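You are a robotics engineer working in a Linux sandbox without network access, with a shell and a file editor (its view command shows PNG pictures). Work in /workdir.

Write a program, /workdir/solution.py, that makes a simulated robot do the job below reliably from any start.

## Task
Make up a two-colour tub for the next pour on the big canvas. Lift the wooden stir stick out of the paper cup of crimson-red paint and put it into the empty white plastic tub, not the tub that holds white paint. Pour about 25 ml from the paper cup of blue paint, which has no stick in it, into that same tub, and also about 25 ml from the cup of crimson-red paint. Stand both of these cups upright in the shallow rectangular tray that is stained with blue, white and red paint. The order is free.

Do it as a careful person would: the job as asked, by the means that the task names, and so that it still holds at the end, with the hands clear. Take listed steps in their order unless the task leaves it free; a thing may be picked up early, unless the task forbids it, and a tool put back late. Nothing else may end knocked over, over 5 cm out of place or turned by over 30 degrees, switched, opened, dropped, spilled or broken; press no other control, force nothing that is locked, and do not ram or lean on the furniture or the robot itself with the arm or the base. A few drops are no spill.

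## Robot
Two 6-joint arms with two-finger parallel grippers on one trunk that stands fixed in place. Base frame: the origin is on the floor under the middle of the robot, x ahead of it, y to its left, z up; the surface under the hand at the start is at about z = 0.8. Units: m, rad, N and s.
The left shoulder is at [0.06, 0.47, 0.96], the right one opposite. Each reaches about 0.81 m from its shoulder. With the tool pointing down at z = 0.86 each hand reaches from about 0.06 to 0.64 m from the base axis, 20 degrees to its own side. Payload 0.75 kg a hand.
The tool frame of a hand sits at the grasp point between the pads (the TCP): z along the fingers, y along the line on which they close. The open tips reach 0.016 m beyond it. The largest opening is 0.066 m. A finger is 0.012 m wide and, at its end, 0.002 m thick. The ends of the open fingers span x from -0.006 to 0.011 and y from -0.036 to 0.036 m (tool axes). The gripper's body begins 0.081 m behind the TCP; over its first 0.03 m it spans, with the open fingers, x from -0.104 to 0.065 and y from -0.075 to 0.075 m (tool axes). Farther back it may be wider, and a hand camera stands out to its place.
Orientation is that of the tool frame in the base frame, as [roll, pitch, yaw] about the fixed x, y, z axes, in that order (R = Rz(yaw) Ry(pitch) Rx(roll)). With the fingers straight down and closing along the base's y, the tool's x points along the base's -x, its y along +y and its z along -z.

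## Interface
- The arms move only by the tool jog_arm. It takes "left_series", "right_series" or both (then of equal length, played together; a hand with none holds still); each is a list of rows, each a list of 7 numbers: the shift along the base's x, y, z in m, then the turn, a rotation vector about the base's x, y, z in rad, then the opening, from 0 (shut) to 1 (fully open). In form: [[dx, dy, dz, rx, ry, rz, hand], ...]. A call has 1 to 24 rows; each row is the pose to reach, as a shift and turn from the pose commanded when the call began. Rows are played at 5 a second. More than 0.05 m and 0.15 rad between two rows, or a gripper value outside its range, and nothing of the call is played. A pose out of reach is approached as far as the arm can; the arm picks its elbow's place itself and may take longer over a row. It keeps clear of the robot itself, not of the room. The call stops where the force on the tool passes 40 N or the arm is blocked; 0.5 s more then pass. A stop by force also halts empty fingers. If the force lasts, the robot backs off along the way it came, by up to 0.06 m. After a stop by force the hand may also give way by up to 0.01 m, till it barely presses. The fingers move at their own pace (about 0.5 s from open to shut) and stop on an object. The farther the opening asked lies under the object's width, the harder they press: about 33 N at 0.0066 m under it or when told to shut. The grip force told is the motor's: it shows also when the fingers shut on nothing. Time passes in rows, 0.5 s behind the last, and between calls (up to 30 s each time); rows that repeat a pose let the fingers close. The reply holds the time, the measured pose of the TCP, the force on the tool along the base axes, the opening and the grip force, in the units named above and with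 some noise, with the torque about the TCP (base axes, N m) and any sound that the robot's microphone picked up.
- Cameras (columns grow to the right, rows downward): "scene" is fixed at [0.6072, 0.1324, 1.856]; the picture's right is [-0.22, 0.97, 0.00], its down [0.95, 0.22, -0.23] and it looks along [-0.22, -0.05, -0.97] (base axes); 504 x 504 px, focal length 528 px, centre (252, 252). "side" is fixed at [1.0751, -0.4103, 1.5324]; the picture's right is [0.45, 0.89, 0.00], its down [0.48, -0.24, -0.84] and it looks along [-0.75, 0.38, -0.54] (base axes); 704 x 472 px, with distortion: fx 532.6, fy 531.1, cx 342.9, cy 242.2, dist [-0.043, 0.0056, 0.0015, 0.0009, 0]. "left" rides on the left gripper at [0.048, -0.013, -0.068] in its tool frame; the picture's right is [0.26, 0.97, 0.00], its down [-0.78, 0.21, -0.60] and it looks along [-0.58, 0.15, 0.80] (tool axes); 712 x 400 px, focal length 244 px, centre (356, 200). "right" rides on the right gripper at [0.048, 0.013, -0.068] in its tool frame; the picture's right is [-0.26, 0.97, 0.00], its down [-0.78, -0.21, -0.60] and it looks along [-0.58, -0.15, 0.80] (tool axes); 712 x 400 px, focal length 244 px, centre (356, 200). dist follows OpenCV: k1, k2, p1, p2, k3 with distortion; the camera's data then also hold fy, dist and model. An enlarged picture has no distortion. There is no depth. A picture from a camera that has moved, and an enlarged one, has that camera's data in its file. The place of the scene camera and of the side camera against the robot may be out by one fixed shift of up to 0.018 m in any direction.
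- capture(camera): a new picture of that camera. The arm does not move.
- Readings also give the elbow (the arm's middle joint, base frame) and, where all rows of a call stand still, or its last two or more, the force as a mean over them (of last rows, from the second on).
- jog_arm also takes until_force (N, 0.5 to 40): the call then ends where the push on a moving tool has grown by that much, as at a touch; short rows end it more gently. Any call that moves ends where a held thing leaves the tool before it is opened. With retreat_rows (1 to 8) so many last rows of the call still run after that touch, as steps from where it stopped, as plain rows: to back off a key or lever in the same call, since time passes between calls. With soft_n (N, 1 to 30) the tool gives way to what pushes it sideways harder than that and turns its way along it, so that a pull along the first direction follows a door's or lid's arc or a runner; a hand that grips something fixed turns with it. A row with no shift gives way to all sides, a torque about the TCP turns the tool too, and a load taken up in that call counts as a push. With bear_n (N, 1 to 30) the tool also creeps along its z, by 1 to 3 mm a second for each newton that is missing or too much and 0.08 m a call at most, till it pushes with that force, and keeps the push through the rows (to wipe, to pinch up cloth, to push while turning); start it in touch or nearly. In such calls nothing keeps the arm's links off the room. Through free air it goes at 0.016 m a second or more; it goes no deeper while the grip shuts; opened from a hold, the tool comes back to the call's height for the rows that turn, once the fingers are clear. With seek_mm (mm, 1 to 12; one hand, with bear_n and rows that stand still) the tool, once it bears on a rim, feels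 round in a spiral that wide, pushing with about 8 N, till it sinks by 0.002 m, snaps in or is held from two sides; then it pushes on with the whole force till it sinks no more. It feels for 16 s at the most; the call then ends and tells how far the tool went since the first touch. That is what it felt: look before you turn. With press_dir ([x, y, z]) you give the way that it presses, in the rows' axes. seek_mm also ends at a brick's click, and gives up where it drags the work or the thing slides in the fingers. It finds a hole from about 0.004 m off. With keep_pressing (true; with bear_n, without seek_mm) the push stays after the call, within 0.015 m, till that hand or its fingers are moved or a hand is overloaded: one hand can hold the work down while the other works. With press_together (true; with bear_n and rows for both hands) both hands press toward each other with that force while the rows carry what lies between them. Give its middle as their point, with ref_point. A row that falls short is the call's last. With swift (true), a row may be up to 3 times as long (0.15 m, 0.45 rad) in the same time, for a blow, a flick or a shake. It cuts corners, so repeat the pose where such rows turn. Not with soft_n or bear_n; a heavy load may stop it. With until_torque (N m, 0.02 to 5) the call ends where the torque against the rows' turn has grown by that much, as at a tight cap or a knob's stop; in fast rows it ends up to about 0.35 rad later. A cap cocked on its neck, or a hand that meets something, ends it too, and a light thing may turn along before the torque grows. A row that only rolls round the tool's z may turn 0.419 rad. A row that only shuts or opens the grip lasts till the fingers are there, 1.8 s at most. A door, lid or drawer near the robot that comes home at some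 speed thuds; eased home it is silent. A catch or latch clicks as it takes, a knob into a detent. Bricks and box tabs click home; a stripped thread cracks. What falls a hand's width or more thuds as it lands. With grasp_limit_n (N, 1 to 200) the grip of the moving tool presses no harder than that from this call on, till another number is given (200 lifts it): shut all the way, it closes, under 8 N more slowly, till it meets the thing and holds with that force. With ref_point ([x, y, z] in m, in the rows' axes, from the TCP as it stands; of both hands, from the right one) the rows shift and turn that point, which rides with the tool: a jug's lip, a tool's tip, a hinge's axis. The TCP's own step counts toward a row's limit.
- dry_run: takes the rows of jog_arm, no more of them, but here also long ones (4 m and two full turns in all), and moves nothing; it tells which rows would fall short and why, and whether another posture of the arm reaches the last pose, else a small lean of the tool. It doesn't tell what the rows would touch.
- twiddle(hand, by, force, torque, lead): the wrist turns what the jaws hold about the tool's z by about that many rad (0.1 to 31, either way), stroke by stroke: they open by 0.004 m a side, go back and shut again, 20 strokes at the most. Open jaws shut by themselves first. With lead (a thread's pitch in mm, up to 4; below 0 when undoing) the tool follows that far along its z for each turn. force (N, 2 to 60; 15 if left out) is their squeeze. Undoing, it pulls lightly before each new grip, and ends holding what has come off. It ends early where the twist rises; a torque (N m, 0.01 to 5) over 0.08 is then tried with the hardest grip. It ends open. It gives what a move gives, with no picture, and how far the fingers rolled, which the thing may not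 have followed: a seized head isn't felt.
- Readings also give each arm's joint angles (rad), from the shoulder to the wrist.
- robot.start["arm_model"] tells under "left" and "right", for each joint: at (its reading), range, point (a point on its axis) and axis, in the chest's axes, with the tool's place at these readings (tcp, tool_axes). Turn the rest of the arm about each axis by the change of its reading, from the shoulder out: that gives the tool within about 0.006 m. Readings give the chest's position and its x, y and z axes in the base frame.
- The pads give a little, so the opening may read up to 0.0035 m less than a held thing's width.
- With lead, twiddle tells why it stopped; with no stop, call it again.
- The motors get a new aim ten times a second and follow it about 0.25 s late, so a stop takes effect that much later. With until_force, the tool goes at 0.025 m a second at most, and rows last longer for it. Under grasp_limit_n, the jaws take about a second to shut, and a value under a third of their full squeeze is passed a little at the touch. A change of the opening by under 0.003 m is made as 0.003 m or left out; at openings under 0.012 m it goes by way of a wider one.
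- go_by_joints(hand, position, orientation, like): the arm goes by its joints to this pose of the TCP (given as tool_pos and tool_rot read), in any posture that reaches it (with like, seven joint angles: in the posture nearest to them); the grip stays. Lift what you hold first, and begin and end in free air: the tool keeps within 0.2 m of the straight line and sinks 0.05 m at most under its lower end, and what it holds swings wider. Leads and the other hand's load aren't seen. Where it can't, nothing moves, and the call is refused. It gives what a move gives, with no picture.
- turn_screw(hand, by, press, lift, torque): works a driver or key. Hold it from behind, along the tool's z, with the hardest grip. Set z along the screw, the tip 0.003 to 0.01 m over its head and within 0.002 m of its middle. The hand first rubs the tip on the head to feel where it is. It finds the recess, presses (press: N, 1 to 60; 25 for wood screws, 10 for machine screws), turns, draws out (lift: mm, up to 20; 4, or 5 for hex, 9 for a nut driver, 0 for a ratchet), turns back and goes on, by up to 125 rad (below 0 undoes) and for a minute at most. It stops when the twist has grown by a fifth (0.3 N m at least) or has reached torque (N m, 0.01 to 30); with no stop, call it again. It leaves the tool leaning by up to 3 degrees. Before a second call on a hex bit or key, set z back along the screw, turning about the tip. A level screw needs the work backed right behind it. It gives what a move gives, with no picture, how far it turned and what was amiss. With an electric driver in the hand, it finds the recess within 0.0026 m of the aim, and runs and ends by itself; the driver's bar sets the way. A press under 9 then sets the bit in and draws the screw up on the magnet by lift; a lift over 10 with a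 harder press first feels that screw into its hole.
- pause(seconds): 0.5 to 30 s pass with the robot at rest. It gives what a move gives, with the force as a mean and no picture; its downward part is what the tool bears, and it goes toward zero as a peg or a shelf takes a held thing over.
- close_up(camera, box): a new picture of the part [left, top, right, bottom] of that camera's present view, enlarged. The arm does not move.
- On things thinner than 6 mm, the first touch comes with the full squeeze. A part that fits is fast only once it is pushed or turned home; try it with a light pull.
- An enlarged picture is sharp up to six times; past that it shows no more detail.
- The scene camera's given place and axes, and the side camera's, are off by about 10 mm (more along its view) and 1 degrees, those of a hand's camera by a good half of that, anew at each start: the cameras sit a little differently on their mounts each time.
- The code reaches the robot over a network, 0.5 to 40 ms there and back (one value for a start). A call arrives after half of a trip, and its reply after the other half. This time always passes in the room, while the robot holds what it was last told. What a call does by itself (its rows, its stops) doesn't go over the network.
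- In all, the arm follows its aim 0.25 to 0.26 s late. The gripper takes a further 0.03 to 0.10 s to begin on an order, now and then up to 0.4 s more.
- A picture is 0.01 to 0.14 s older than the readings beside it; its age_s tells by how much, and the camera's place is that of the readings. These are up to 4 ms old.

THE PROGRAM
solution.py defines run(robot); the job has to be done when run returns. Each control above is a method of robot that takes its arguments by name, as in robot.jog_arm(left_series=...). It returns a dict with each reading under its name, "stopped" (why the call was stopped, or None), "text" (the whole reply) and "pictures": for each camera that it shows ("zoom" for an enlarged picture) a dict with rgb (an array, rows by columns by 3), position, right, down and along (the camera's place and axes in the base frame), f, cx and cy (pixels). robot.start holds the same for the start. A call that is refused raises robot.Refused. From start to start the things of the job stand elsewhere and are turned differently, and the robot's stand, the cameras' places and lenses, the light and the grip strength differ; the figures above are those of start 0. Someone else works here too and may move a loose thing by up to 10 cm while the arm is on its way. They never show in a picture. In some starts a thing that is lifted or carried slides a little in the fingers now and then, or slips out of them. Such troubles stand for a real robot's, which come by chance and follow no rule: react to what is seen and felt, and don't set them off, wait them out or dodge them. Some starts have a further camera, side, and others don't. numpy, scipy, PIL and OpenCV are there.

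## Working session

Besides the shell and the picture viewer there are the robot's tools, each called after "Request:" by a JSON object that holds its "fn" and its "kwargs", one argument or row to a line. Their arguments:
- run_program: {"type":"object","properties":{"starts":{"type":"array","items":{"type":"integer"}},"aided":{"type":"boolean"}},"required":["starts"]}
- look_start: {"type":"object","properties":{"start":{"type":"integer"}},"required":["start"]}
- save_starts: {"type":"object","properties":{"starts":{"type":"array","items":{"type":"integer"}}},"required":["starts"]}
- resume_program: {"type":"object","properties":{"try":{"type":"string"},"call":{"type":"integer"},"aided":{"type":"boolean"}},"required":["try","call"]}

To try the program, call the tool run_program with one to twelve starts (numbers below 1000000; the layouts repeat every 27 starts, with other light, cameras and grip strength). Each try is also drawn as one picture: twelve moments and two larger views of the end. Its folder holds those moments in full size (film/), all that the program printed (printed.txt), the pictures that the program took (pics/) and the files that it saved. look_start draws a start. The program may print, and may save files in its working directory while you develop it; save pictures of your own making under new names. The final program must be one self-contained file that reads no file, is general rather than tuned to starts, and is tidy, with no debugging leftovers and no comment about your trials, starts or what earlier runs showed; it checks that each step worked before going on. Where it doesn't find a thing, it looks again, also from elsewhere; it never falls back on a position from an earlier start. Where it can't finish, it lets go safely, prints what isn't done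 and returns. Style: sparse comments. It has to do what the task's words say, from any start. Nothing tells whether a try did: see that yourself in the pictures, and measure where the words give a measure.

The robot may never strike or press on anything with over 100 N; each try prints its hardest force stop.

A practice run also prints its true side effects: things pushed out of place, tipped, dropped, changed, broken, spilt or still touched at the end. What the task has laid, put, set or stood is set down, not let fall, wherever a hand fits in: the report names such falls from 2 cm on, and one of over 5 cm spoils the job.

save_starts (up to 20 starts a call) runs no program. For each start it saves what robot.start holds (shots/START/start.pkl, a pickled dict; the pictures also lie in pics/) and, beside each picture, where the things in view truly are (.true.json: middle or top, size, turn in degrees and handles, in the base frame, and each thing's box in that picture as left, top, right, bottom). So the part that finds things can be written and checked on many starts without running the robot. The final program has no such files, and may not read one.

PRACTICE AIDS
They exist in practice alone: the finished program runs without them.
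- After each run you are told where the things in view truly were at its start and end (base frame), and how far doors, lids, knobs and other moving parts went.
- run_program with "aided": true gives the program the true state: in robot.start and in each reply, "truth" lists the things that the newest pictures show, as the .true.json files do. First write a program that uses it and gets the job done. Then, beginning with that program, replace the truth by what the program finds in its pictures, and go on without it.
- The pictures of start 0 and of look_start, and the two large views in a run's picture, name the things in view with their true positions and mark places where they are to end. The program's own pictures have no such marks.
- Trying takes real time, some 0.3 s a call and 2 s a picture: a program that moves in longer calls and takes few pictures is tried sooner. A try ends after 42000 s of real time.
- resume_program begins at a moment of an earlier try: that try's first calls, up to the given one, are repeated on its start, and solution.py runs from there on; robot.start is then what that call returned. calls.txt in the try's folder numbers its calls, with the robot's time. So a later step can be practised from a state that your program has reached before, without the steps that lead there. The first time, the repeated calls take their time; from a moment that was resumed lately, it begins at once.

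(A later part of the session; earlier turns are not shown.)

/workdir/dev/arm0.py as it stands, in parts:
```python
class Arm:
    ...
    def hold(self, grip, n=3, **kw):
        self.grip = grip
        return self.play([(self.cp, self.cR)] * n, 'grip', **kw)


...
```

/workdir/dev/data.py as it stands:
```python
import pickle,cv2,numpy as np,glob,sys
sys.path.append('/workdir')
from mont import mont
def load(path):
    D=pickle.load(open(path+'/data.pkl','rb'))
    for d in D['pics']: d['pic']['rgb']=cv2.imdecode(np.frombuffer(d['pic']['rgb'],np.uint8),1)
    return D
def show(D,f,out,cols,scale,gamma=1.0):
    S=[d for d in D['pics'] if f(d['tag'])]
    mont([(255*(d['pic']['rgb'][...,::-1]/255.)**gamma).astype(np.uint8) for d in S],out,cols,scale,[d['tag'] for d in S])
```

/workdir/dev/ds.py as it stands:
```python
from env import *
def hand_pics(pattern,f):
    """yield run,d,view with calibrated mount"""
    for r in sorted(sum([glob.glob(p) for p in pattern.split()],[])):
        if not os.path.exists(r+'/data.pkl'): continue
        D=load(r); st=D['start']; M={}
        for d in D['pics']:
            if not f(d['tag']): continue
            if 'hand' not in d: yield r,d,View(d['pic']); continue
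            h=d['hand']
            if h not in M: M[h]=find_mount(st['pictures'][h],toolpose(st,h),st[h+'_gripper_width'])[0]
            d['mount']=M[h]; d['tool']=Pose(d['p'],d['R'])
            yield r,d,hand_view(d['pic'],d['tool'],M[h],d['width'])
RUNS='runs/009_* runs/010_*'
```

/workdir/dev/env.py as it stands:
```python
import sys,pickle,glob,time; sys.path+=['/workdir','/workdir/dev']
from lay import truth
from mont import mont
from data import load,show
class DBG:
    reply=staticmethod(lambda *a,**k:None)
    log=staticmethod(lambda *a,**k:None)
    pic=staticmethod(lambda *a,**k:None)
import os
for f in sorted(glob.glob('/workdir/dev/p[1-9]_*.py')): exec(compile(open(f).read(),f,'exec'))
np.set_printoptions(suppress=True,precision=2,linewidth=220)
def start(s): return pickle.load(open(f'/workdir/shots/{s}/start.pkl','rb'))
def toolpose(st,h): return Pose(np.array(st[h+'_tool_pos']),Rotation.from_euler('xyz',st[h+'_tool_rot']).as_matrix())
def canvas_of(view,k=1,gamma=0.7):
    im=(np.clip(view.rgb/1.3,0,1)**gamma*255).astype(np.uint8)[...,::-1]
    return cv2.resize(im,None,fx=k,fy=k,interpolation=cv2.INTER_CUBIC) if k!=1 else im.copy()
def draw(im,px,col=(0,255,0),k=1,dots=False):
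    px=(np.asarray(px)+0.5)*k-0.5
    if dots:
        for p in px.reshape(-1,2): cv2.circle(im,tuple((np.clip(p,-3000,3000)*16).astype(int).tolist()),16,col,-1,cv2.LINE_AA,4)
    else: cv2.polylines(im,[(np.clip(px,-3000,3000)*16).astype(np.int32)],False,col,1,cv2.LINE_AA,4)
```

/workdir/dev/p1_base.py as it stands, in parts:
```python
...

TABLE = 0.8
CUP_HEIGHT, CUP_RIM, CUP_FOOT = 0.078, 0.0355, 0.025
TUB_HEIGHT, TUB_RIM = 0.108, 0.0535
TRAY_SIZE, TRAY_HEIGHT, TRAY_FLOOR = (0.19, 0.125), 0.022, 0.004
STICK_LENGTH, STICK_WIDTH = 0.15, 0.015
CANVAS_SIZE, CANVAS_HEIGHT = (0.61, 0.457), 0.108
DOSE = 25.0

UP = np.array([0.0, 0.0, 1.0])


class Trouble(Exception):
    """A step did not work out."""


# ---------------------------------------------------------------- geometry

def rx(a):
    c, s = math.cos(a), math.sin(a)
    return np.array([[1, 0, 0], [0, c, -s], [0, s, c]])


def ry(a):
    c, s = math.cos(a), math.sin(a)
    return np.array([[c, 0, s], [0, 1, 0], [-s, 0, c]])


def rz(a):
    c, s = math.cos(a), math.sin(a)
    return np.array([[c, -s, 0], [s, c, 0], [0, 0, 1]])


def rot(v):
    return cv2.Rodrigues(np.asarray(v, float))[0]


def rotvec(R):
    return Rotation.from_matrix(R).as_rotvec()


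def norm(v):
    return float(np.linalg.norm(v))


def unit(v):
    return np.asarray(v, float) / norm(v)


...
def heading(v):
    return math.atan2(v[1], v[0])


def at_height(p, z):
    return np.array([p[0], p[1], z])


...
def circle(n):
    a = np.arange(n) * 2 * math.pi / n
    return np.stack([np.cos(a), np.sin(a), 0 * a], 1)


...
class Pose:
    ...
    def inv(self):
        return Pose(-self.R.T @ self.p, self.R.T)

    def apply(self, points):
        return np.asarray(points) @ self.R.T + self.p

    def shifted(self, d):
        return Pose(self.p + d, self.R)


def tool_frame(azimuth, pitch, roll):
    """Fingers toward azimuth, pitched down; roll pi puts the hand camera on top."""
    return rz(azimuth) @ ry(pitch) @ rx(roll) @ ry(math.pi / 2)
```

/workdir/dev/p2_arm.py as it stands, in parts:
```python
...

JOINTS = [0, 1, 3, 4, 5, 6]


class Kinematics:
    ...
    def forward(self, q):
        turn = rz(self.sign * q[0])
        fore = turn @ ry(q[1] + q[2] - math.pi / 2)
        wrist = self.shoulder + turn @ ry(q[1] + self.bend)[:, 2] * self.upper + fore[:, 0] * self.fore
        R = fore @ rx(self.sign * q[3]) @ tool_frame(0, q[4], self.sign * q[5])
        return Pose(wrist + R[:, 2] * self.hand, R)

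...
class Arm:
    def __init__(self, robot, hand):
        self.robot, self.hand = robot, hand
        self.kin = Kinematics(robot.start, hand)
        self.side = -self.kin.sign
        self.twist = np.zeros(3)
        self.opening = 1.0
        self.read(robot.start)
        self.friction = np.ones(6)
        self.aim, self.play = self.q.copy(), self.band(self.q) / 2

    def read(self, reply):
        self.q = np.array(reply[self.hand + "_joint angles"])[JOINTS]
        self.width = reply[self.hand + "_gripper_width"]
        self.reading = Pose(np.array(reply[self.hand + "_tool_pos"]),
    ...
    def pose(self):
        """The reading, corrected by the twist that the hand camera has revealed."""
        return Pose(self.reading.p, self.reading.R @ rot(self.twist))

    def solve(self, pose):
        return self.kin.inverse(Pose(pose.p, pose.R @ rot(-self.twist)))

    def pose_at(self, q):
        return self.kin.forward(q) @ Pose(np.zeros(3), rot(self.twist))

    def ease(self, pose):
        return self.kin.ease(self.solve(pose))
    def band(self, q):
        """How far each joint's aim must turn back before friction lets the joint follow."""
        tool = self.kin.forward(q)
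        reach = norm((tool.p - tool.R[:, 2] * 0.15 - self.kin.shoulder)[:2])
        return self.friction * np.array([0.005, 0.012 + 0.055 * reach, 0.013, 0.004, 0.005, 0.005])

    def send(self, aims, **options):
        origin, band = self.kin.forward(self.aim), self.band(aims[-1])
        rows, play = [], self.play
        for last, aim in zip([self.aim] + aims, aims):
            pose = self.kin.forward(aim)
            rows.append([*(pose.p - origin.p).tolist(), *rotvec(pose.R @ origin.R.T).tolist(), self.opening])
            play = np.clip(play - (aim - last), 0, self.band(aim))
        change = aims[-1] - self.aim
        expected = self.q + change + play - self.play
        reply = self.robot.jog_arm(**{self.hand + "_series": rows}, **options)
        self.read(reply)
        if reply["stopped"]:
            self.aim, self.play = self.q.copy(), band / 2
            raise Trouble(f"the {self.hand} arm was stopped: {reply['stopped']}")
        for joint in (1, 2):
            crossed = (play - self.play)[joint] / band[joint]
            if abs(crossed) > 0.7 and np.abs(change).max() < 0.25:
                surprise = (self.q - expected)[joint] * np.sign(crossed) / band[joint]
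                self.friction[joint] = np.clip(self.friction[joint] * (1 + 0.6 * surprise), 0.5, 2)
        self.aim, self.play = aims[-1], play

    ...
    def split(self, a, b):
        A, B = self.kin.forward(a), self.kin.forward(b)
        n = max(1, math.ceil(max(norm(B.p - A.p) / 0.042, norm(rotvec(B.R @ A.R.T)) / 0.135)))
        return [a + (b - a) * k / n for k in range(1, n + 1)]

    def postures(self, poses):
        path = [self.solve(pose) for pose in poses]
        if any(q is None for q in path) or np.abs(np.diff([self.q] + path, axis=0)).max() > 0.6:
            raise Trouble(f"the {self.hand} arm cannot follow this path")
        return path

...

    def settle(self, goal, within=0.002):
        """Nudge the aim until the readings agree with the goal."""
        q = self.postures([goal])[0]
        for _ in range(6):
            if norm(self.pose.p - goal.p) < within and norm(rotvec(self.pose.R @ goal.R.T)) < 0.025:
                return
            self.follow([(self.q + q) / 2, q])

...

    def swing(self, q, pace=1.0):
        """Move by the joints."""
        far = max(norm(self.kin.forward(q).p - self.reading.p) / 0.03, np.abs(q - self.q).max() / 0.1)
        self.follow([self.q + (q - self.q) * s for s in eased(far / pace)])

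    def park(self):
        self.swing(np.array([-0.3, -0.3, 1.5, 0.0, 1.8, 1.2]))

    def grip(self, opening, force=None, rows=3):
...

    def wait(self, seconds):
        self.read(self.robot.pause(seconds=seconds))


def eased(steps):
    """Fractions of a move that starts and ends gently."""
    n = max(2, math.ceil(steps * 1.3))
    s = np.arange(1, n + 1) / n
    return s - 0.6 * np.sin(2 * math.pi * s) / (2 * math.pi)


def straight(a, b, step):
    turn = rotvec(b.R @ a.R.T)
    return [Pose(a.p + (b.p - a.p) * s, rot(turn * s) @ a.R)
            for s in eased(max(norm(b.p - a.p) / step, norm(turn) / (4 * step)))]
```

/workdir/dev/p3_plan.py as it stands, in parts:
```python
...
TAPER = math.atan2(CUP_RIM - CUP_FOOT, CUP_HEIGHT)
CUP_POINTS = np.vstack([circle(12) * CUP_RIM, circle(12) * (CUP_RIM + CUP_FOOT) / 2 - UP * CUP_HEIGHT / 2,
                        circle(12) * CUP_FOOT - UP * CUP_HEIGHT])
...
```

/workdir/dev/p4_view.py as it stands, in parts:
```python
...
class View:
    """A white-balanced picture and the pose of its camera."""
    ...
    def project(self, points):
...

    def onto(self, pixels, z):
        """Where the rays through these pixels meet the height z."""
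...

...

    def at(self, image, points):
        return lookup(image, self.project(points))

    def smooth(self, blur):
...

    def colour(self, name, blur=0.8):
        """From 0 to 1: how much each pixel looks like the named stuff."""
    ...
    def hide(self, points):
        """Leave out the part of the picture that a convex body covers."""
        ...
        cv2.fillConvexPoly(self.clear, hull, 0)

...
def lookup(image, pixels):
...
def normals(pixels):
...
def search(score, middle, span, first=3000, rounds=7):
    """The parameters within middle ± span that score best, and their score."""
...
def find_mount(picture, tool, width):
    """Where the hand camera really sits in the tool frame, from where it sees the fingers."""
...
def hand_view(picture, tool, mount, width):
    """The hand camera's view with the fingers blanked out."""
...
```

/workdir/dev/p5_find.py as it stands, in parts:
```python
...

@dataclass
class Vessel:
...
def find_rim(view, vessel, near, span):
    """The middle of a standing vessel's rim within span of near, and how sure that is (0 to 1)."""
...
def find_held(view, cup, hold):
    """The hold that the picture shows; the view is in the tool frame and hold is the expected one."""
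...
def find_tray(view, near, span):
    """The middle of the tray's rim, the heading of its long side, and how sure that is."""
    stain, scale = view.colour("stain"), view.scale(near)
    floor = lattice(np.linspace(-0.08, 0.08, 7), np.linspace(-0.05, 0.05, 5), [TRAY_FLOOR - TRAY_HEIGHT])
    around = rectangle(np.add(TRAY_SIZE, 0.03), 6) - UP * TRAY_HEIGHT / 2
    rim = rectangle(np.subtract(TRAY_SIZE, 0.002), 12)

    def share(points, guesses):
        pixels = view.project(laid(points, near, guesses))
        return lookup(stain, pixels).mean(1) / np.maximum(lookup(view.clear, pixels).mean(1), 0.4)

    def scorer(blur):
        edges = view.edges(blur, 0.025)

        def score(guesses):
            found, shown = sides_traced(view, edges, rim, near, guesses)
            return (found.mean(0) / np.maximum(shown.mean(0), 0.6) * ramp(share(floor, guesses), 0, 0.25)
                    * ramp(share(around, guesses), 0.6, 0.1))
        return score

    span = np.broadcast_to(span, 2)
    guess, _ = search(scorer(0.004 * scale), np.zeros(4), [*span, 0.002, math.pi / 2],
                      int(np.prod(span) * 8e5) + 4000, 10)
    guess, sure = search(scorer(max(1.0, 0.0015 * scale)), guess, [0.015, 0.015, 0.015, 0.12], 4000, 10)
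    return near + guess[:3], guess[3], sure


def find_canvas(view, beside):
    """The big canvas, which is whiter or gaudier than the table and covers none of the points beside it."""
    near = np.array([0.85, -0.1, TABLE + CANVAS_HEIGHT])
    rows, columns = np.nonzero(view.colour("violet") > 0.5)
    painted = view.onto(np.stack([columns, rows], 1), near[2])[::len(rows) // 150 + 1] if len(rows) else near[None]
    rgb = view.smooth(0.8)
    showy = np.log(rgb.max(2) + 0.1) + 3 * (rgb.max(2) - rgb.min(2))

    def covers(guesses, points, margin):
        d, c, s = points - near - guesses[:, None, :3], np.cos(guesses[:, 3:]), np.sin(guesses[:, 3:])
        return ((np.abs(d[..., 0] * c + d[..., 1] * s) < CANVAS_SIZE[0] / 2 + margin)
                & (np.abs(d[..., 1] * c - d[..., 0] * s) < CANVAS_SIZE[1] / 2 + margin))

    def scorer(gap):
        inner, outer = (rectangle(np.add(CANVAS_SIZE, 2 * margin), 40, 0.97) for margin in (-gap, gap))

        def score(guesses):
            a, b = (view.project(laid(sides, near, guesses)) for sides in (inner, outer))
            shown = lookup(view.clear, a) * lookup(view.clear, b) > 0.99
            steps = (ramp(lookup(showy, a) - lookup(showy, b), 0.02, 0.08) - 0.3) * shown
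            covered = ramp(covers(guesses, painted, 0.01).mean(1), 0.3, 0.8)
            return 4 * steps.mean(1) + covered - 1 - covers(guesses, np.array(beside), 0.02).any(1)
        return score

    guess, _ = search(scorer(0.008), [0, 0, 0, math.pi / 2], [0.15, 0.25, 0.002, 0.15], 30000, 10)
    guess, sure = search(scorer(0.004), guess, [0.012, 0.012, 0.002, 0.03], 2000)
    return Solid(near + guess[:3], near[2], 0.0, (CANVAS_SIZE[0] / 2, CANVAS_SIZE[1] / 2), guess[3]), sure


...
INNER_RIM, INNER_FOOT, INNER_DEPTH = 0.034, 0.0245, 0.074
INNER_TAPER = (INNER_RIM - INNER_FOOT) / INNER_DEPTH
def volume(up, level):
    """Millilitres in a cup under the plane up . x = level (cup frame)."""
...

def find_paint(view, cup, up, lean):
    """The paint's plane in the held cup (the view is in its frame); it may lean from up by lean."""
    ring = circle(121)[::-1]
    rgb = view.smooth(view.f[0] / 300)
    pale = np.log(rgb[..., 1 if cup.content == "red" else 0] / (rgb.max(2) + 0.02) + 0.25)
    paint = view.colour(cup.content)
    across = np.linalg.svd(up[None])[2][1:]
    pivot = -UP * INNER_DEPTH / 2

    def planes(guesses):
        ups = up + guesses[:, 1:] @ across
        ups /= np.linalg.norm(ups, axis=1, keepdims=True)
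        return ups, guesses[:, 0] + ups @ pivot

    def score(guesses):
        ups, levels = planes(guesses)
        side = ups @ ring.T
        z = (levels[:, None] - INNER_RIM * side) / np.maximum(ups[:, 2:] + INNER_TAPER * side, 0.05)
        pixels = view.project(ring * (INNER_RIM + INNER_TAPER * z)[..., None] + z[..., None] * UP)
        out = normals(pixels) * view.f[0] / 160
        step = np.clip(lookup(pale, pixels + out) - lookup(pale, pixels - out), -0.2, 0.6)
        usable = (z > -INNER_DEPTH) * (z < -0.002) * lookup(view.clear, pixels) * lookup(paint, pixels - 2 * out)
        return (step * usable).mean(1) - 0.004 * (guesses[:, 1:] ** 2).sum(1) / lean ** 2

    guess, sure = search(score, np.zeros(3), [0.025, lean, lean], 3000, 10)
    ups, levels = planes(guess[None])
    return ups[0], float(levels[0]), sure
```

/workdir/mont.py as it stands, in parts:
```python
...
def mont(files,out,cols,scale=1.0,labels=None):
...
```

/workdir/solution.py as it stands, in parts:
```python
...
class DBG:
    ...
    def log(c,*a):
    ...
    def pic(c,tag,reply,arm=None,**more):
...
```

View /workdir/m1.png

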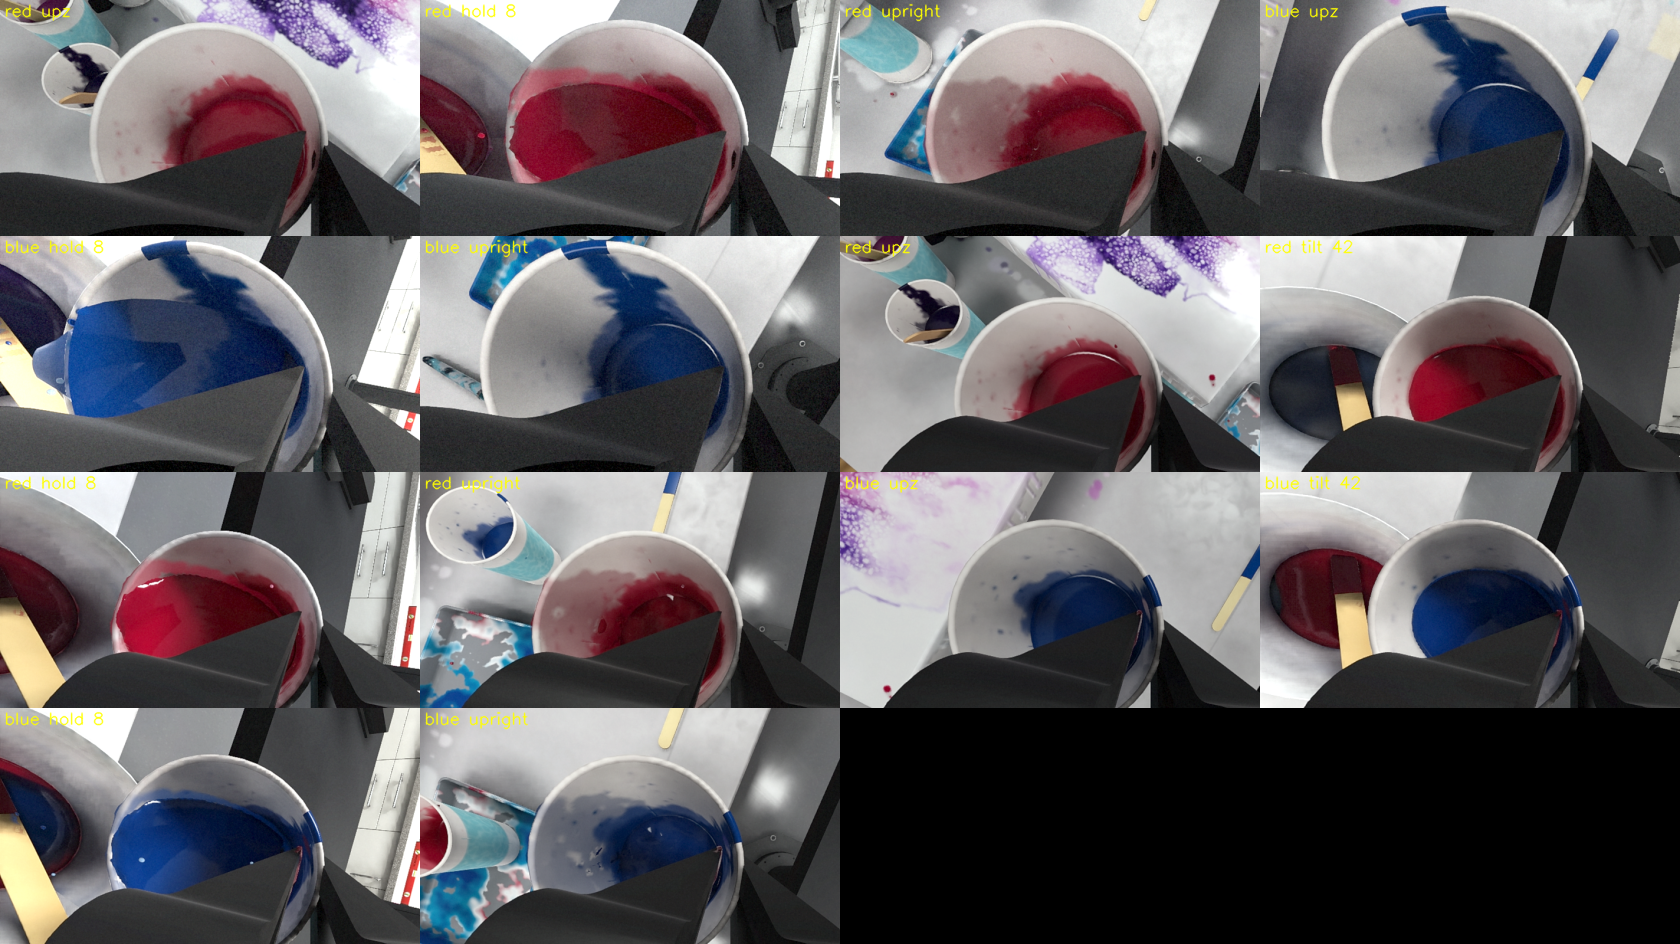

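```bash
cd /workdir; grep -n -B6 -A4 "left the tool" runs/010_start6/log.txt | cut -c1-260; tail -12 runs/010_start6/calls.txt | cut -c1-200; ls runs/010_start6; grep -c . runs/010_start3/calls.txt; tail -2 runs/010_start3/calls.txt | cut -c1-200; grep -h REPLY runs/010_start3/log.txt | cut -c8-150 | sort | uniq -c | sort -rn | head -8
```

```text
80- 203.7 MOVED upturned paper cup [0.654, 0.122, 0.839] -50.0 -> [0.654, -0.422, 0.839] -50.0 180 blue put at
81- 203.7 MOVED upturned paper cup [0.654, -0.422, 0.839] -50.0 -> [0.654, 0.122, 0.839] -50.0 180 blue put at
82- 203.7 MOVED upturned paper cup [0.654, 0.122, 0.839] -50.0 -> [0.654, -0.422, 0.839] -50.0 180 blue put at
83- 206.2 MOVED upturned paper cup [0.654, -0.422, 0.839] -50.0 -> [0.654, 0.122, 0.839] -50.0 180 blue left
84- 211.0 blue pitch 59.99999999999999 0.52273284710959
85- 229.2 blue shut 0.0073 {'name': 'blue paint cup', 'centre': [0.355, -0.106, 0.841], 'size': [0.07, 0.069, 0.078], 'yaw': 150.0, 'tilt': 4, 'foot_top_z': [0.798, 0.884]}
86: 234.2 REPLY ['heard: thud', 'stopped in row 10 (left hand): the held thing left the tool; the commanded pose is now the measured one']
142 220.7 s jog_arm
143 221.7 s jog_arm
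144 222.6 s jog_arm
145 223.5 s jog_arm
146 223.6 s capture
147 225.7 s jog_arm
148 226.7 s jog_arm
149 226.7 s capture
150 229.2 s jog_arm
151 229.3 s close_up
152 231.2 s jog_arm
153 234.2 s jog_arm
calls.txt
data.pkl
film
film.png
log.txt
pics
printed.txt
solution.py
185
184 279.6 s close_up
185 279.7 s close_up
```

```bash
cd /workdir; cat > dev/t_tray.py <<'E'
from ds import *
N={'magenta paint cup':RED,'blue paint cup':BLUE,'used mixing tub':TUB}
for r,d,v in hand_pics(RUNS,lambda t:t.split(' ',1)[-1] in('tray look','put high','put at','done','after red','after blue') and not t.startswith(('stick','tub'))):
    T=d['truth']; t=T['drip tray']; c=at_height(t['centre'],.822)
    if d.get('hand')=='right' or d['tag'].startswith('after'): continue
    out=''
    if 'hand' in d and 'done' not in d['tag']:
        k=T['magenta paint cup' if d['tag'][0]=='r' else 'blue paint cup']
        v.hide(at_height(k['centre'],k['centre'][2]+.039)+CUP_POINTS*[1.1,1.1,1])
    if 'hand' not in d:
        for n,ves in N.items():
            z=TABLE+ves.height; p,sure=find_rim(v,ves,np.array([0.53,0.05,z]),(0.28,0.42)); out+=' %s %.2f'%(((v.onto(v.project(p),z)-T[n]['centre'])[:2]*1000).round(),sure)
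    p,yaw,sure=find_tray(v,c+[.03,-.02,0],0.12); q=v.onto(v.project(p),.822)
    print(r[-6:],'%-16s'%d['tag'],'%.2f'%sure,((p-c)*1000).round(),((q-c)*1000).round()[:2],'yaw %.1f'%((np.degrees(yaw)-t['yaw']+90)%180-90),out)
E
python dev/t_tray.py
```

```text
start4 red tray look    0.84 [-16.  22. -14.] [-14.  33.] yaw -2.9 
start4 red put high     0.40 [ 69.  10. -15.] [64.  8.] yaw -0.8 
start4 red put at       0.17 [-68.  59.   8.] [-71.  65.] yaw 41.2 
start4 red done         0.86 [ 4.  8. -6.] [3. 8.] yaw -3.5 
start4 scene after red  0.77 [14. -0. -2.] [14.  0.] yaw -2.4  [13. -1.] 0.95 [ 8. -1.] 0.89 [16.  4.] 0.87
start4 blue tray look   0.72 [-4.  7. -6.] [-3.  9.] yaw -2.5 
start4 blue put high    0.28 [-13. -27. -13.] [-14. -24.] yaw -2.8 
start4 blue put at      0.22 [ 19.  31. -14.] [13. 33.] yaw -72.8 
start4 blue done        0.76 [  1.  10. -11.] [-1. 12.] yaw -3.4 
start4 scene after blue 0.78 [17. -0. -6.] [17.  0.] yaw -2.0  [13.  3.] 0.95 [15. -3.] 0.90 [16.  4.] 0.88
start1 red tray look    0.85 [-0. -5. 10.] [ -2. -11.] yaw -2.4 
start1 red put high     0.26 [ -86. -129.    8.] [ -88. -132.] yaw -26.0 
start1 red put at       0.10 [-41.  -2.   0.] [-41.  -2.] yaw 3.3 
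start1 red done         0.79 [-2. -6.  5.] [-1. -6.] yaw 0.5 
start1 scene after red  0.74 [  2. -13.  15.] [  3. -14.] yaw 2.9  [-179.  -24.] 0.57 [  3. -16.] 0.89 [  0. -14.] 0.82
start1 blue tray look   0.65 [-7.  8. 10.] [-9.  4.] yaw 5.3 
start1 blue put high    0.07 [  83. -138.    4.] [  85. -141.] yaw 75.7 
start3 red tray look    0.85 [-11.   6. -17.] [-9. 16.] yaw -2.9 
start3 red put high     0.30 [  23. -144.  -17.] [  20. -138.] yaw 3.9 
start3 red put at       0.25 [165. -95.  -6.] [157. -93.] yaw 4.4 
start3 red done         0.82 [ 2.  7. -3.] [1. 7.] yaw -2.8 
start3 scene after red  0.80 [ 27.   9. -13.] [28. 10.] yaw 0.5  [25.  9.] 0.96 [28.  9.] 0.86 [27.  6.] 0.90
start3 blue tray look   0.73 [ -9.  10. -15.] [-6. 16.] yaw -1.5 
start3 blue put high    0.40 [ -4.  -9. -17.] [-6. -6.] yaw -1.9 
start3 blue put at      0.43 [-14.  37. -12.] [-16.  37.] yaw 5.9 
start3 blue done        0.80 [ -2.   8. -11.] [-3. 10.] yaw -3.3 
start3 scene after blue 0.88 [27.  8. -4.] [28.  8.] yaw 1.0  [25.  8.] 0.95 [24.  7.] 0.89 [27.  6.] 0.89
start5 red tray look    0.85 [ -4.  10. -13.] [-2. 20.] yaw -1.7 
start5 red put high     0.12 [-42.  31.  -8.] [-41.  30.] yaw -80.2 
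start5 red put at       0.13 [ 59. -41.   1.] [ 59. -41.] yaw 78.0 
start5 red done         0.70 [ 6.  6. -9.] [5. 6.] yaw 3.3 
start5 scene after red  0.85 [ -5. -16.   2.] [ -5. -15.] yaw 0.8  [-171.  -29.] 0.60 [ -7. -13.] 0.90 [ -4. -15.] 0.84
start5 blue tray look   0.89 [  2.   7. -12.] [ 3. 13.] yaw -0.8 
start5 blue put high    0.01 [ 54. 112. -14.] [ 49. 111.] yaw 14.0 
start6 red tray look    0.81 [  4. -10.  17.] [  1. -20.] yaw 3.1 
start6 red put high     0.05 [-88.  34.  -6.] [-87.  32.] yaw -39.1 
start6 red put at       0.37 [156.  50. -14.] [139.  41.] yaw 6.5 
start6 red done         0.65 [ -7. -15.   8.] [ -6. -15.] yaw 0.7 
start6 scene after red  0.50 [ 21.   6. -15.] [22.  9.] yaw -0.5  [-156.  -23.] 0.61 [18.  7.] 0.91 [15.  9.] 0.86
```

```bash
cd /workdir; python - <<'E'
s=open('dev/p2_arm.py').read()
s=s.replace('''        self.aim, self.play = self.q.copy(), self.band(self.q) / 2

    def read''','''        self.aim, self.play = self.q.copy(), self.band(self.q) / 2
        self.mount = None
        self.hold = None

    def read''')
s=s.replace('''    def wait(self, seconds):
        self.read(self.robot.pause(seconds=seconds))
''','''    def wait(self, seconds):
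        self.read(self.robot.pause(seconds=seconds))

    def find_camera(self):
        picture = self.robot.capture(camera=self.hand)["pictures"][self.hand]
        self.mount, sure = find_mount(picture, self.reading, self.width)
        DBG.log("mount", self.hand, self.mount.p, sure)  #D
        return sure > 0.5

    def view(self, around=None):
        """A picture from the hand; with points given in the tool frame, a close-up of them."""
        if around is None:
            reply = self.robot.capture(camera=self.hand)
        else:
            box = View(self.robot.start["pictures"][self.hand], self.mount).box(around)
            reply = self.robot.close_up(camera=self.hand, box=box)
        DBG.pic(DBG.tag, reply, self)  #D
        view = hand_view(next(iter(reply["pictures"].values())), self.pose, self.mount, self.width)
        if self.hold and around is None:
            view.hide((self.pose @ self.hold.inv()).apply(CUP_POINTS * [1.08, 1.08, 1]))
        return view
''')
open('dev/p2_arm.py','w').write(s)
s=open('dev/p4_view.py').read()
s=s.replace('''    def at(self, image, points):''','''    def box(self, points):
        """The part of the picture that holds these points."""
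        pixels, size = self.project(points), self.clear.shape[::-1]
        low = np.clip(pixels.min(0) - 6, 0, np.subtract(size, 40))
        return [int(v) for v in (*low, *np.clip(pixels.max(0) + 6, low + 40, size))]

    def at(self, image, points):''')
open('dev/p4_view.py','w').write(s)
E
cat > dev/a.py <<'E'
from env import *
q=[find_mount(start(s)['pictures'][h],toolpose(start(s),h),0.0661)[1] for s in range(0,40,3) for h in ('left','right')]
print(np.round(sorted(q),2))
E
python dev/a.py; cat dev/t_pour.py | head -40
```

```text
[0.87 0.9  0.91 0.93 0.93 0.94 0.94 0.95 0.95 0.96 0.96 0.97 0.97 0.97 0.97 0.99 0.99 0.99 0.99 0.99 0.99 0.99 0.99 0.99 0.99 0.99 0.99 0.99]
from ds import *
def oldhold(side,pitch): return Pose(np.array([0.003,-side*0.030,-0.011]),rx(side*TAPER)@tool_frame(0,pitch,math.pi))
N=dict(red='magenta paint cup',blue='blue paint cup')
ims=[];lab=[];last=None
def curve(up,level):
    ring=circle(121); side=ring@up; z=(level-INNER_RIM*side)/(up[2]+INNER_TAPER*side); ok=(z>-INNER_DEPTH)&(z<0)
    return (ring*(INNER_RIM+INNER_TAPER*z)[:,None]+z[:,None]*UP)[ok]
for r,d,v in hand_pics(sys.argv[1],lambda t:t.split(' ')[-2:][0] in('tilt','hold','back') and t!='red back 0' or t.endswith('upright')):
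    k=d['tag'].split()[0]; V=dict(red=RED,blue=BLUE)[k]
    if last!=(r,k): print(); print(r,k)
    last=(r,k)
    v.pose=d['mount']; t=time.time()
    h0=oldhold(1,np.radians(62)); h,sure=find_held(v,V,h0)
    v.pose=h@d['mount']; up=h.R@d['tool'].R.T@UP
    u,l,q=find_paint(v,V,up,0.14)
    print('%-14s'%d['tag'],'sure %.2f'%sure,'p',h.p*1000,'rot',np.degrees(rotvec(h0.R@h.R.T))[:2].round(1),'tilt read %.1f fit %.1f true %d'%(np.degrees(np.arccos(up[2])),np.degrees(np.arccos(u[2])),d['truth'][N[k]].get('tilt',0)),'dir %.0f %.0f'%(np.degrees(heading(up)),np.degrees(heading(u))),'V %.1f'%volume(u,l),'q %.3f'%q)
    if d['tag'].split(' ',1)[1] in('tilt 25','tilt 35','tilt 47','tilt 52','back 10'):
        im=canvas_of(v); draw(im,v.project(circle(60)*CUP_RIM),dots=True); draw(im,v.project(curve(u,l)),(0,255,255),dots=True); ims.append(im[:,30:680]); lab.append(r[-1]+d['tag'])
mont(ims,'m1.png',5,0.56,lab)
```

```bash
cd /workdir; python - <<'E'
s=open('dev/p2_arm.py').read()
s=s.replace('''        self.mount = None
        self.hold = None
''','''        self.mount = self.load = self.hold = self.origin = None
''')
s=s.replace('''            self.aim, self.play = self.q.copy(), band / 2
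''','''            self.aim, self.play = self.q.copy(), band / 2
            if "left the tool" in reply["stopped"]:
                self.load = None
''')
s=s.replace('''    def settle(self, goal, within=0.002):
        """Nudge the aim until the readings agree with the goal."""
        q = self.postures([goal])[0]
        for _ in range(6):
            if norm(self.pose.p - goal.p) < within and norm(rotvec(self.pose.R @ goal.R.T)) < 0.025:
                return
''','''    def settle(self, goal, within):
        """Nudge the aim until the readings agree with the goal."""
        q = self.postures([goal])[0]
        for _ in range(6):
            if norm(self.pose.p - goal.p) < within and norm(rotvec(self.pose.R @ goal.R.T)) < 0.025:
                return
''')
s=s.replace('''    def park(self):
        self.swing(np.array([-0.3, -0.3, 1.5, 0.0, 1.8, 1.2]))
''','''    def go(self, goal):
        q = self.solve(goal)
        if q is None:
            raise Trouble(f"the {self.hand} arm cannot reach this pose")
        self.swing(q)

    def park(self):
        if np.abs(self.q - PARKED).max() > 0.1:
            self.swing(PARKED)
''')
s=s.replace('''JOINTS = [0, 1, 3, 4, 5, 6]
''','''JOINTS = [0, 1, 3, 4, 5, 6]
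PARKED = np.array([-0.3, -0.3, 1.5, 0.0, 1.8, 1.2])
''')
s=s.replace('if self.hold and around is None:','if self.load in CUPS and around is None:')
s=s.replace('''    def pose_at(self, q):
        return self.kin.forward(q) @ Pose(np.zeros(3), rot(self.twist))

''','')
s=s.replace('''    def swing(self, q, pace=1.0):''','''    def swing(self, q):''').replace('eased(far / pace)','eased(far)')
open('dev/p2_arm.py','w').write(s)

s=open('dev/p1_base.py').read()
s=s[:s.index('TABLE = 0.8')]+'''TABLE = 0.8
CUP_HEIGHT, CUP_RIM, CUP_FOOT = 0.078, 0.0355, 0.025
TRAY_SIZE, TRAY_FLOOR = (0.19, 0.125), 0.004
STICK_LENGTH, STICK_WIDTH = 0.15, 0.015
CANVAS_SIZE, CANVAS_HEIGHT = (0.61, 0.457), 0.108
DOSE = 25.0

UP = np.array([0.0, 0.0, 1.0])


@dataclass(frozen=True)
class Thing:
    """For a round vessel also its rim, its colour inside, and the foot and slope of a stick leaning in it."""
    name: str
    height: float
    radius: float = 0.0
    bead: float = 0.0
    content: str = ""
    floor: float = 0.0
    lean: float = 0.0


RED = Thing("crimson cup", CUP_HEIGHT, CUP_RIM, 0.0017, "red", 0.022, 0.96)
BLUE = Thing("blue cup", CUP_HEIGHT, CUP_RIM, 0.0017, "blue", 0.022, 0.96)
TUB = Thing("empty tub", 0.108, 0.0535, 0.001, "shade", 0.04, 0.85)
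TRAY = Thing("tray", 0.022)
STICK = Thing("stir stick", 0.002)
CUPS = (RED, BLUE)


'''+s[s.index('class Trouble'):]
s=s.replace('''    def shifted(self, d):
        return Pose(self.p + d, self.R)
''','''    def shifted(self, d):
        return Pose(self.p + d, self.R)

    def back(self, distance):
        return self.shifted(-self.R[:, 2] * distance)
''')
open('dev/p1_base.py','w').write(s)

s=open('dev/p5_find.py').read()
s=s[:s.index('@dataclass')]+s[s.index('DISC ='):]
s=s.replace('TRAY_HEIGHT','TRAY.height')
s=s.replace('''def find_canvas(''','''def find(view, thing, near, span):
    """The pose of a standing thing's rim within span of near, or None."""
    if thing is TRAY:
        middle, yaw, sure = find_tray(view, near, span)
    else:
        (middle, sure), yaw = find_rim(view, thing, near, span), 0.0
    DBG.log("find", thing.name, middle, round(sure, 2))  #D
    return Pose(middle, rz(yaw)) if sure > (0.55 if thing is TRAY else 0.65) else None


def find_canvas(''')
old=s[s.index('def find_paint'):]
new='''def find_paint(view, cup, up):
    """The paint's plane in a tilted cup, from its edge on the lip's side; the view is in the cup's frame."""
    turns = heading(-up) - np.linspace(-1.2, 1.2, 81)
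    ring = np.stack([np.cos(turns), np.sin(turns), 0 * turns], 1)
    rgb = view.smooth(view.f[0] / 400)
    pale = np.log(rgb[..., 1 if cup is RED else 0] / (rgb.max(2) + 0.02) + 0.25)
    paint = view.colour(cup.content)
    sideways = unit(np.cross(UP, up))

    def planes(guesses):
        ups = Rotation.from_rotvec(guesses[:, 1:] * UP).apply(up)
        return ups, guesses[:, 0] * (up[2] - INNER_TAPER * norm(up[:2])) - INNER_RIM * norm(up[:2])

    def score(guesses):
        ups, levels = planes(guesses)
        side = ups @ ring.T
        z = (levels[:, None] - INNER_RIM * side) / np.maximum(ups[:, 2:] + INNER_TAPER * side, 0.05)
        pixels = view.project(ring * (INNER_RIM + INNER_TAPER * z)[..., None] + z[..., None] * UP)
        out = normals(pixels) * view.f[0] / 250
        step = np.clip(lookup(pale, pixels + out) - lookup(pale, pixels - out), -0.2, 0.8)
        usable = (z < -0.001) * lookup(view.clear, pixels) * lookup(paint, pixels - 2 * out)
        weight = np.cos(turns - turns[40]) ** 2
        return (step * usable) @ weight / weight.sum() - 0.1 * guesses[:, 1] ** 2

    guess, sure = search(score, [-0.022, 0.0], [0.022, 0.25], 3000, 8)
    ups, levels = planes(guess[None])
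    return ups[0], float(levels[0]), sure
'''
s=s.replace(old,new).replace('    sideways = unit(np.cross(UP, up))\n','')
open('dev/p5_find.py','w').write(s)
E
cat > dev/a.py <<'E'
from ds import *
def oldhold(side,pitch): return Pose(np.array([0.003,-side*0.030,-0.011]),rx(side*TAPER)@tool_frame(0,pitch,math.pi))
last=None;ims=[];lab=[]
def curve(up,level):
    ring=circle(121); side=ring@up; z=(level-INNER_RIM*side)/(up[2]+INNER_TAPER*side); ok=(z>-INNER_DEPTH)&(z<0)
    return (ring*(INNER_RIM+INNER_TAPER*z)[:,None]+z[:,None]*UP)[ok]
for r,d,v in hand_pics('runs/010_*',lambda t:t.split(' ',1)[-1] in('tilt 25','tilt 35','tilt 42','tilt 47','tilt 52')):
    k=d['tag'].split()[0]; V=dict(red=RED,blue=BLUE)[k]
    if last!=(r,k): print('\n',r[-6:],k,end=': ')
    last=(r,k)
    v.pose=d['mount']
    h0=oldhold(1,np.radians(62)); h,sure=find_held(v,V,h0)
    v.pose=h@d['mount']; up=h.R@d['tool'].R.T@UP
    u,l,q=find_paint(v,V,up)
    gap=-(l+INNER_RIM*norm(u[:2]))/(u[2]-INNER_TAPER*norm(u[:2]))
    V0=volume(u,l); on=brentq(lambda t:volume(rx(t)[:,2],-INNER_RIM*math.sin(t))-V0,0.1,1.5)
    print('[%s V%.0f gap%.1f q%.2f on%.1f]'%(d['tag'][-2:],V0,gap*1000,q,int(d['tag'][-2:])+np.degrees(on-np.arccos(u[2]))),end=' ')
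    if d['tag'][-2:] in('35','47'):
        im=canvas_of(v); draw(im,v.project(circle(60)*CUP_RIM),dots=True); draw(im,v.project(curve(u,l)),(0,255,255),dots=True); ims.append(im[:,30:680]); lab.append(r[-1]+d['tag'])
mont(ims,'m1.png',4,0.6,lab)
E
python dev/a.py
```

```text
 start1 red: [25 V99 gap11.4 q0.22 on36.8] [35 V104 gap5.1 q0.24 on40.0] [42 V95 gap1.0 q0.16 on42.8] [47 V81 gap0.4 q0.20 on47.2] [52 V56 gap1.0 q0.07 on52.5] 
 start1 blue: [25 V70 gap30.6 q0.44 on56.4] [35 V77 gap22.0 q0.50 on55.9] [42 V73 gap16.7 q0.51 on55.6] [47 V65 gap16.9 q0.42 on59.4] [52 V72 gap8.4 q0.42 on57.8] 
 start3 red: [25 V75 gap26.6 q0.35 on51.9] [35 V79 gap18.3 q0.51 on51.6] [42 V76 gap12.2 q0.43 on51.4] [47 V66 gap11.9 q0.36 on55.2] [52 V74 gap2.1 q0.35 on53.3] 
 start3 blue: [25 V69 gap30.0 q0.35 on55.2] [35 V71 gap23.7 q0.51 on56.6] [42 V75 gap16.8 q0.64 on56.0] [47 V55 gap15.1 q0.44 on56.8] [52 V76 gap6.3 q0.54 on56.4] 
 start5 red: [25 V83 gap20.4 q0.09 on45.4] [35 V74 gap18.8 q0.17 on51.1] [42 V79 gap11.8 q0.25 on51.4] [47 V69 gap12.6 q0.26 on56.0] [52 V81 gap1.4 q0.28 on52.9] 
 start5 blue: [25 V70 gap30.1 q0.38 on55.6] [35 V76 gap20.3 q0.41 on53.5] [42 V75 gap15.5 q0.34 on54.7] [47 V62 gap15.1 q0.27 on57.4] [52 V71 gap3.5 q0.37 on54.2] 
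 start6 red: [25 V93 gap20.1 q0.49 on47.4] [35 V90 gap15.9 q0.40 on50.8] [42 V87 gap9.8 q0.34 on50.4] [47 V80 gap11.0 q0.33 on55.8] [52 V77 gap1.6 q0.31 on53.0] 
```

View /workdir/m1.png

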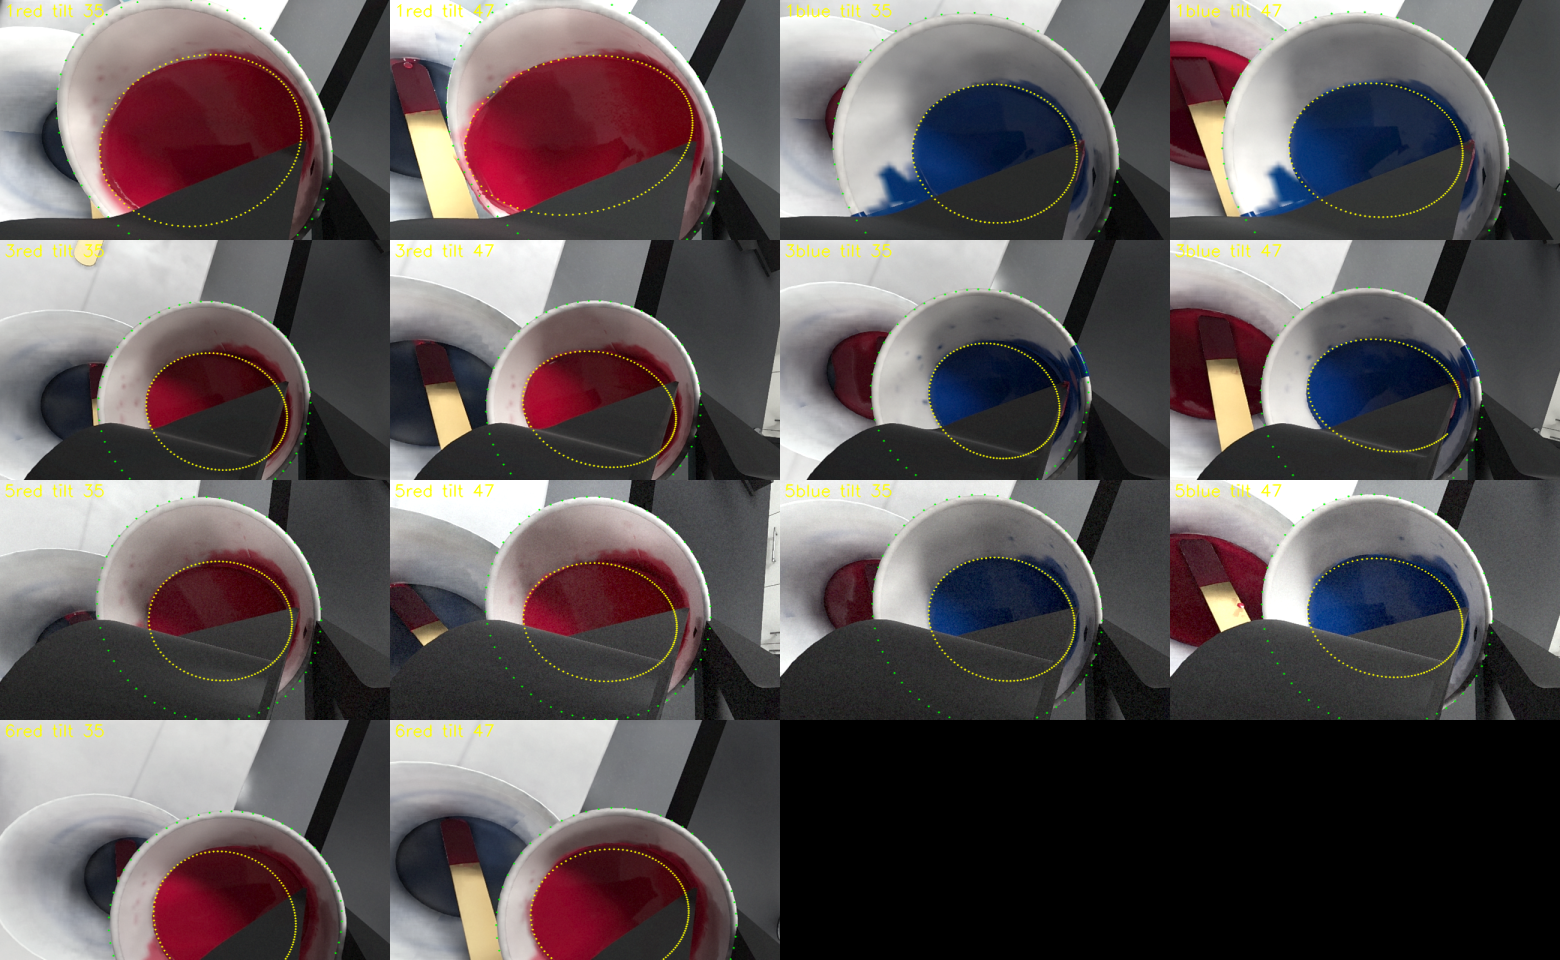

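```bash
cd /workdir; cat > dev/a.py <<'E'
from ds import *
ims=[];lab=[]
N=dict(red='magenta paint cup',blue='blue paint cup')
for r,d,v in hand_pics('runs/010_start3',lambda t:t.split(' ')[1:2] in(['tilt'],['hold'],['back'],['tiltfull']) ):
    k=d['tag'].split()[0]
    print(d['tag'],'t %.1f'%d['t'],'true',d['truth'][N[k]].get('tilt'),'age',d['pic'].get('age_s'),end=' | ')
    if 'full' not in d['tag'] and k=='blue' and '25' not in d['tag']: ims.append(canvas_of(v)[60:,100:620]); lab.append(d['tag'])
mont(ims,'m1.png',4,0.8,lab)
E
python dev/a.py
```

```text
red tilt 25 t 76.6 true 25 age 0.026 | red tiltfull 35 t 80.2 true 36 age 0.032 | red tilt 35 t 80.2 true 36 age 0.042 | red tilt 42 t 84.0 true 43 age 0.025 | red tiltfull 47 t 87.2 true 47 age 0.032 | red tilt 47 t 87.2 true 47 age 0.025 | red tilt 52 t 90.6 true 53 age 0.042 | red tilt 56 t 93.7 true 56 age 0.015 | red tilt 60 t 96.7 true 60 age 0.022 | red hold 3 t 100.2 true 60 age 0.022 | red hold 8 t 108.8 true 60 age 0.016 | red back 3 t 114.1 true 47 age 0.031 | red back 10 t 124.7 true 47 age 0.023 | blue tilt 25 t 195.4 true 24 age 0.04 | blue tiltfull 35 t 199.0 true 35 age 0.036 | blue tilt 35 t 199.0 true 35 age 0.036 | blue tilt 42 t 202.5 true 42 age 0.033 | blue tiltfull 47 t 205.7 true 47 age 0.039 | blue tilt 47 t 205.7 true 47 age 0.023 | blue tilt 52 t 208.9 true 52 age 0.029 | blue tilt 56 t 211.9 true 56 age 0.016 | blue tilt 60 t 215.0 true 60 age 0.033 | blue hold 3 t 218.6 true 59 age 0.043 | blue hold 8 t 227.1 true 59 age 0.014 | blue back 3 t 232.4 true 46 age 0.042 | blue back 10 t 243.0 true 46 age 0.044 | 
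```

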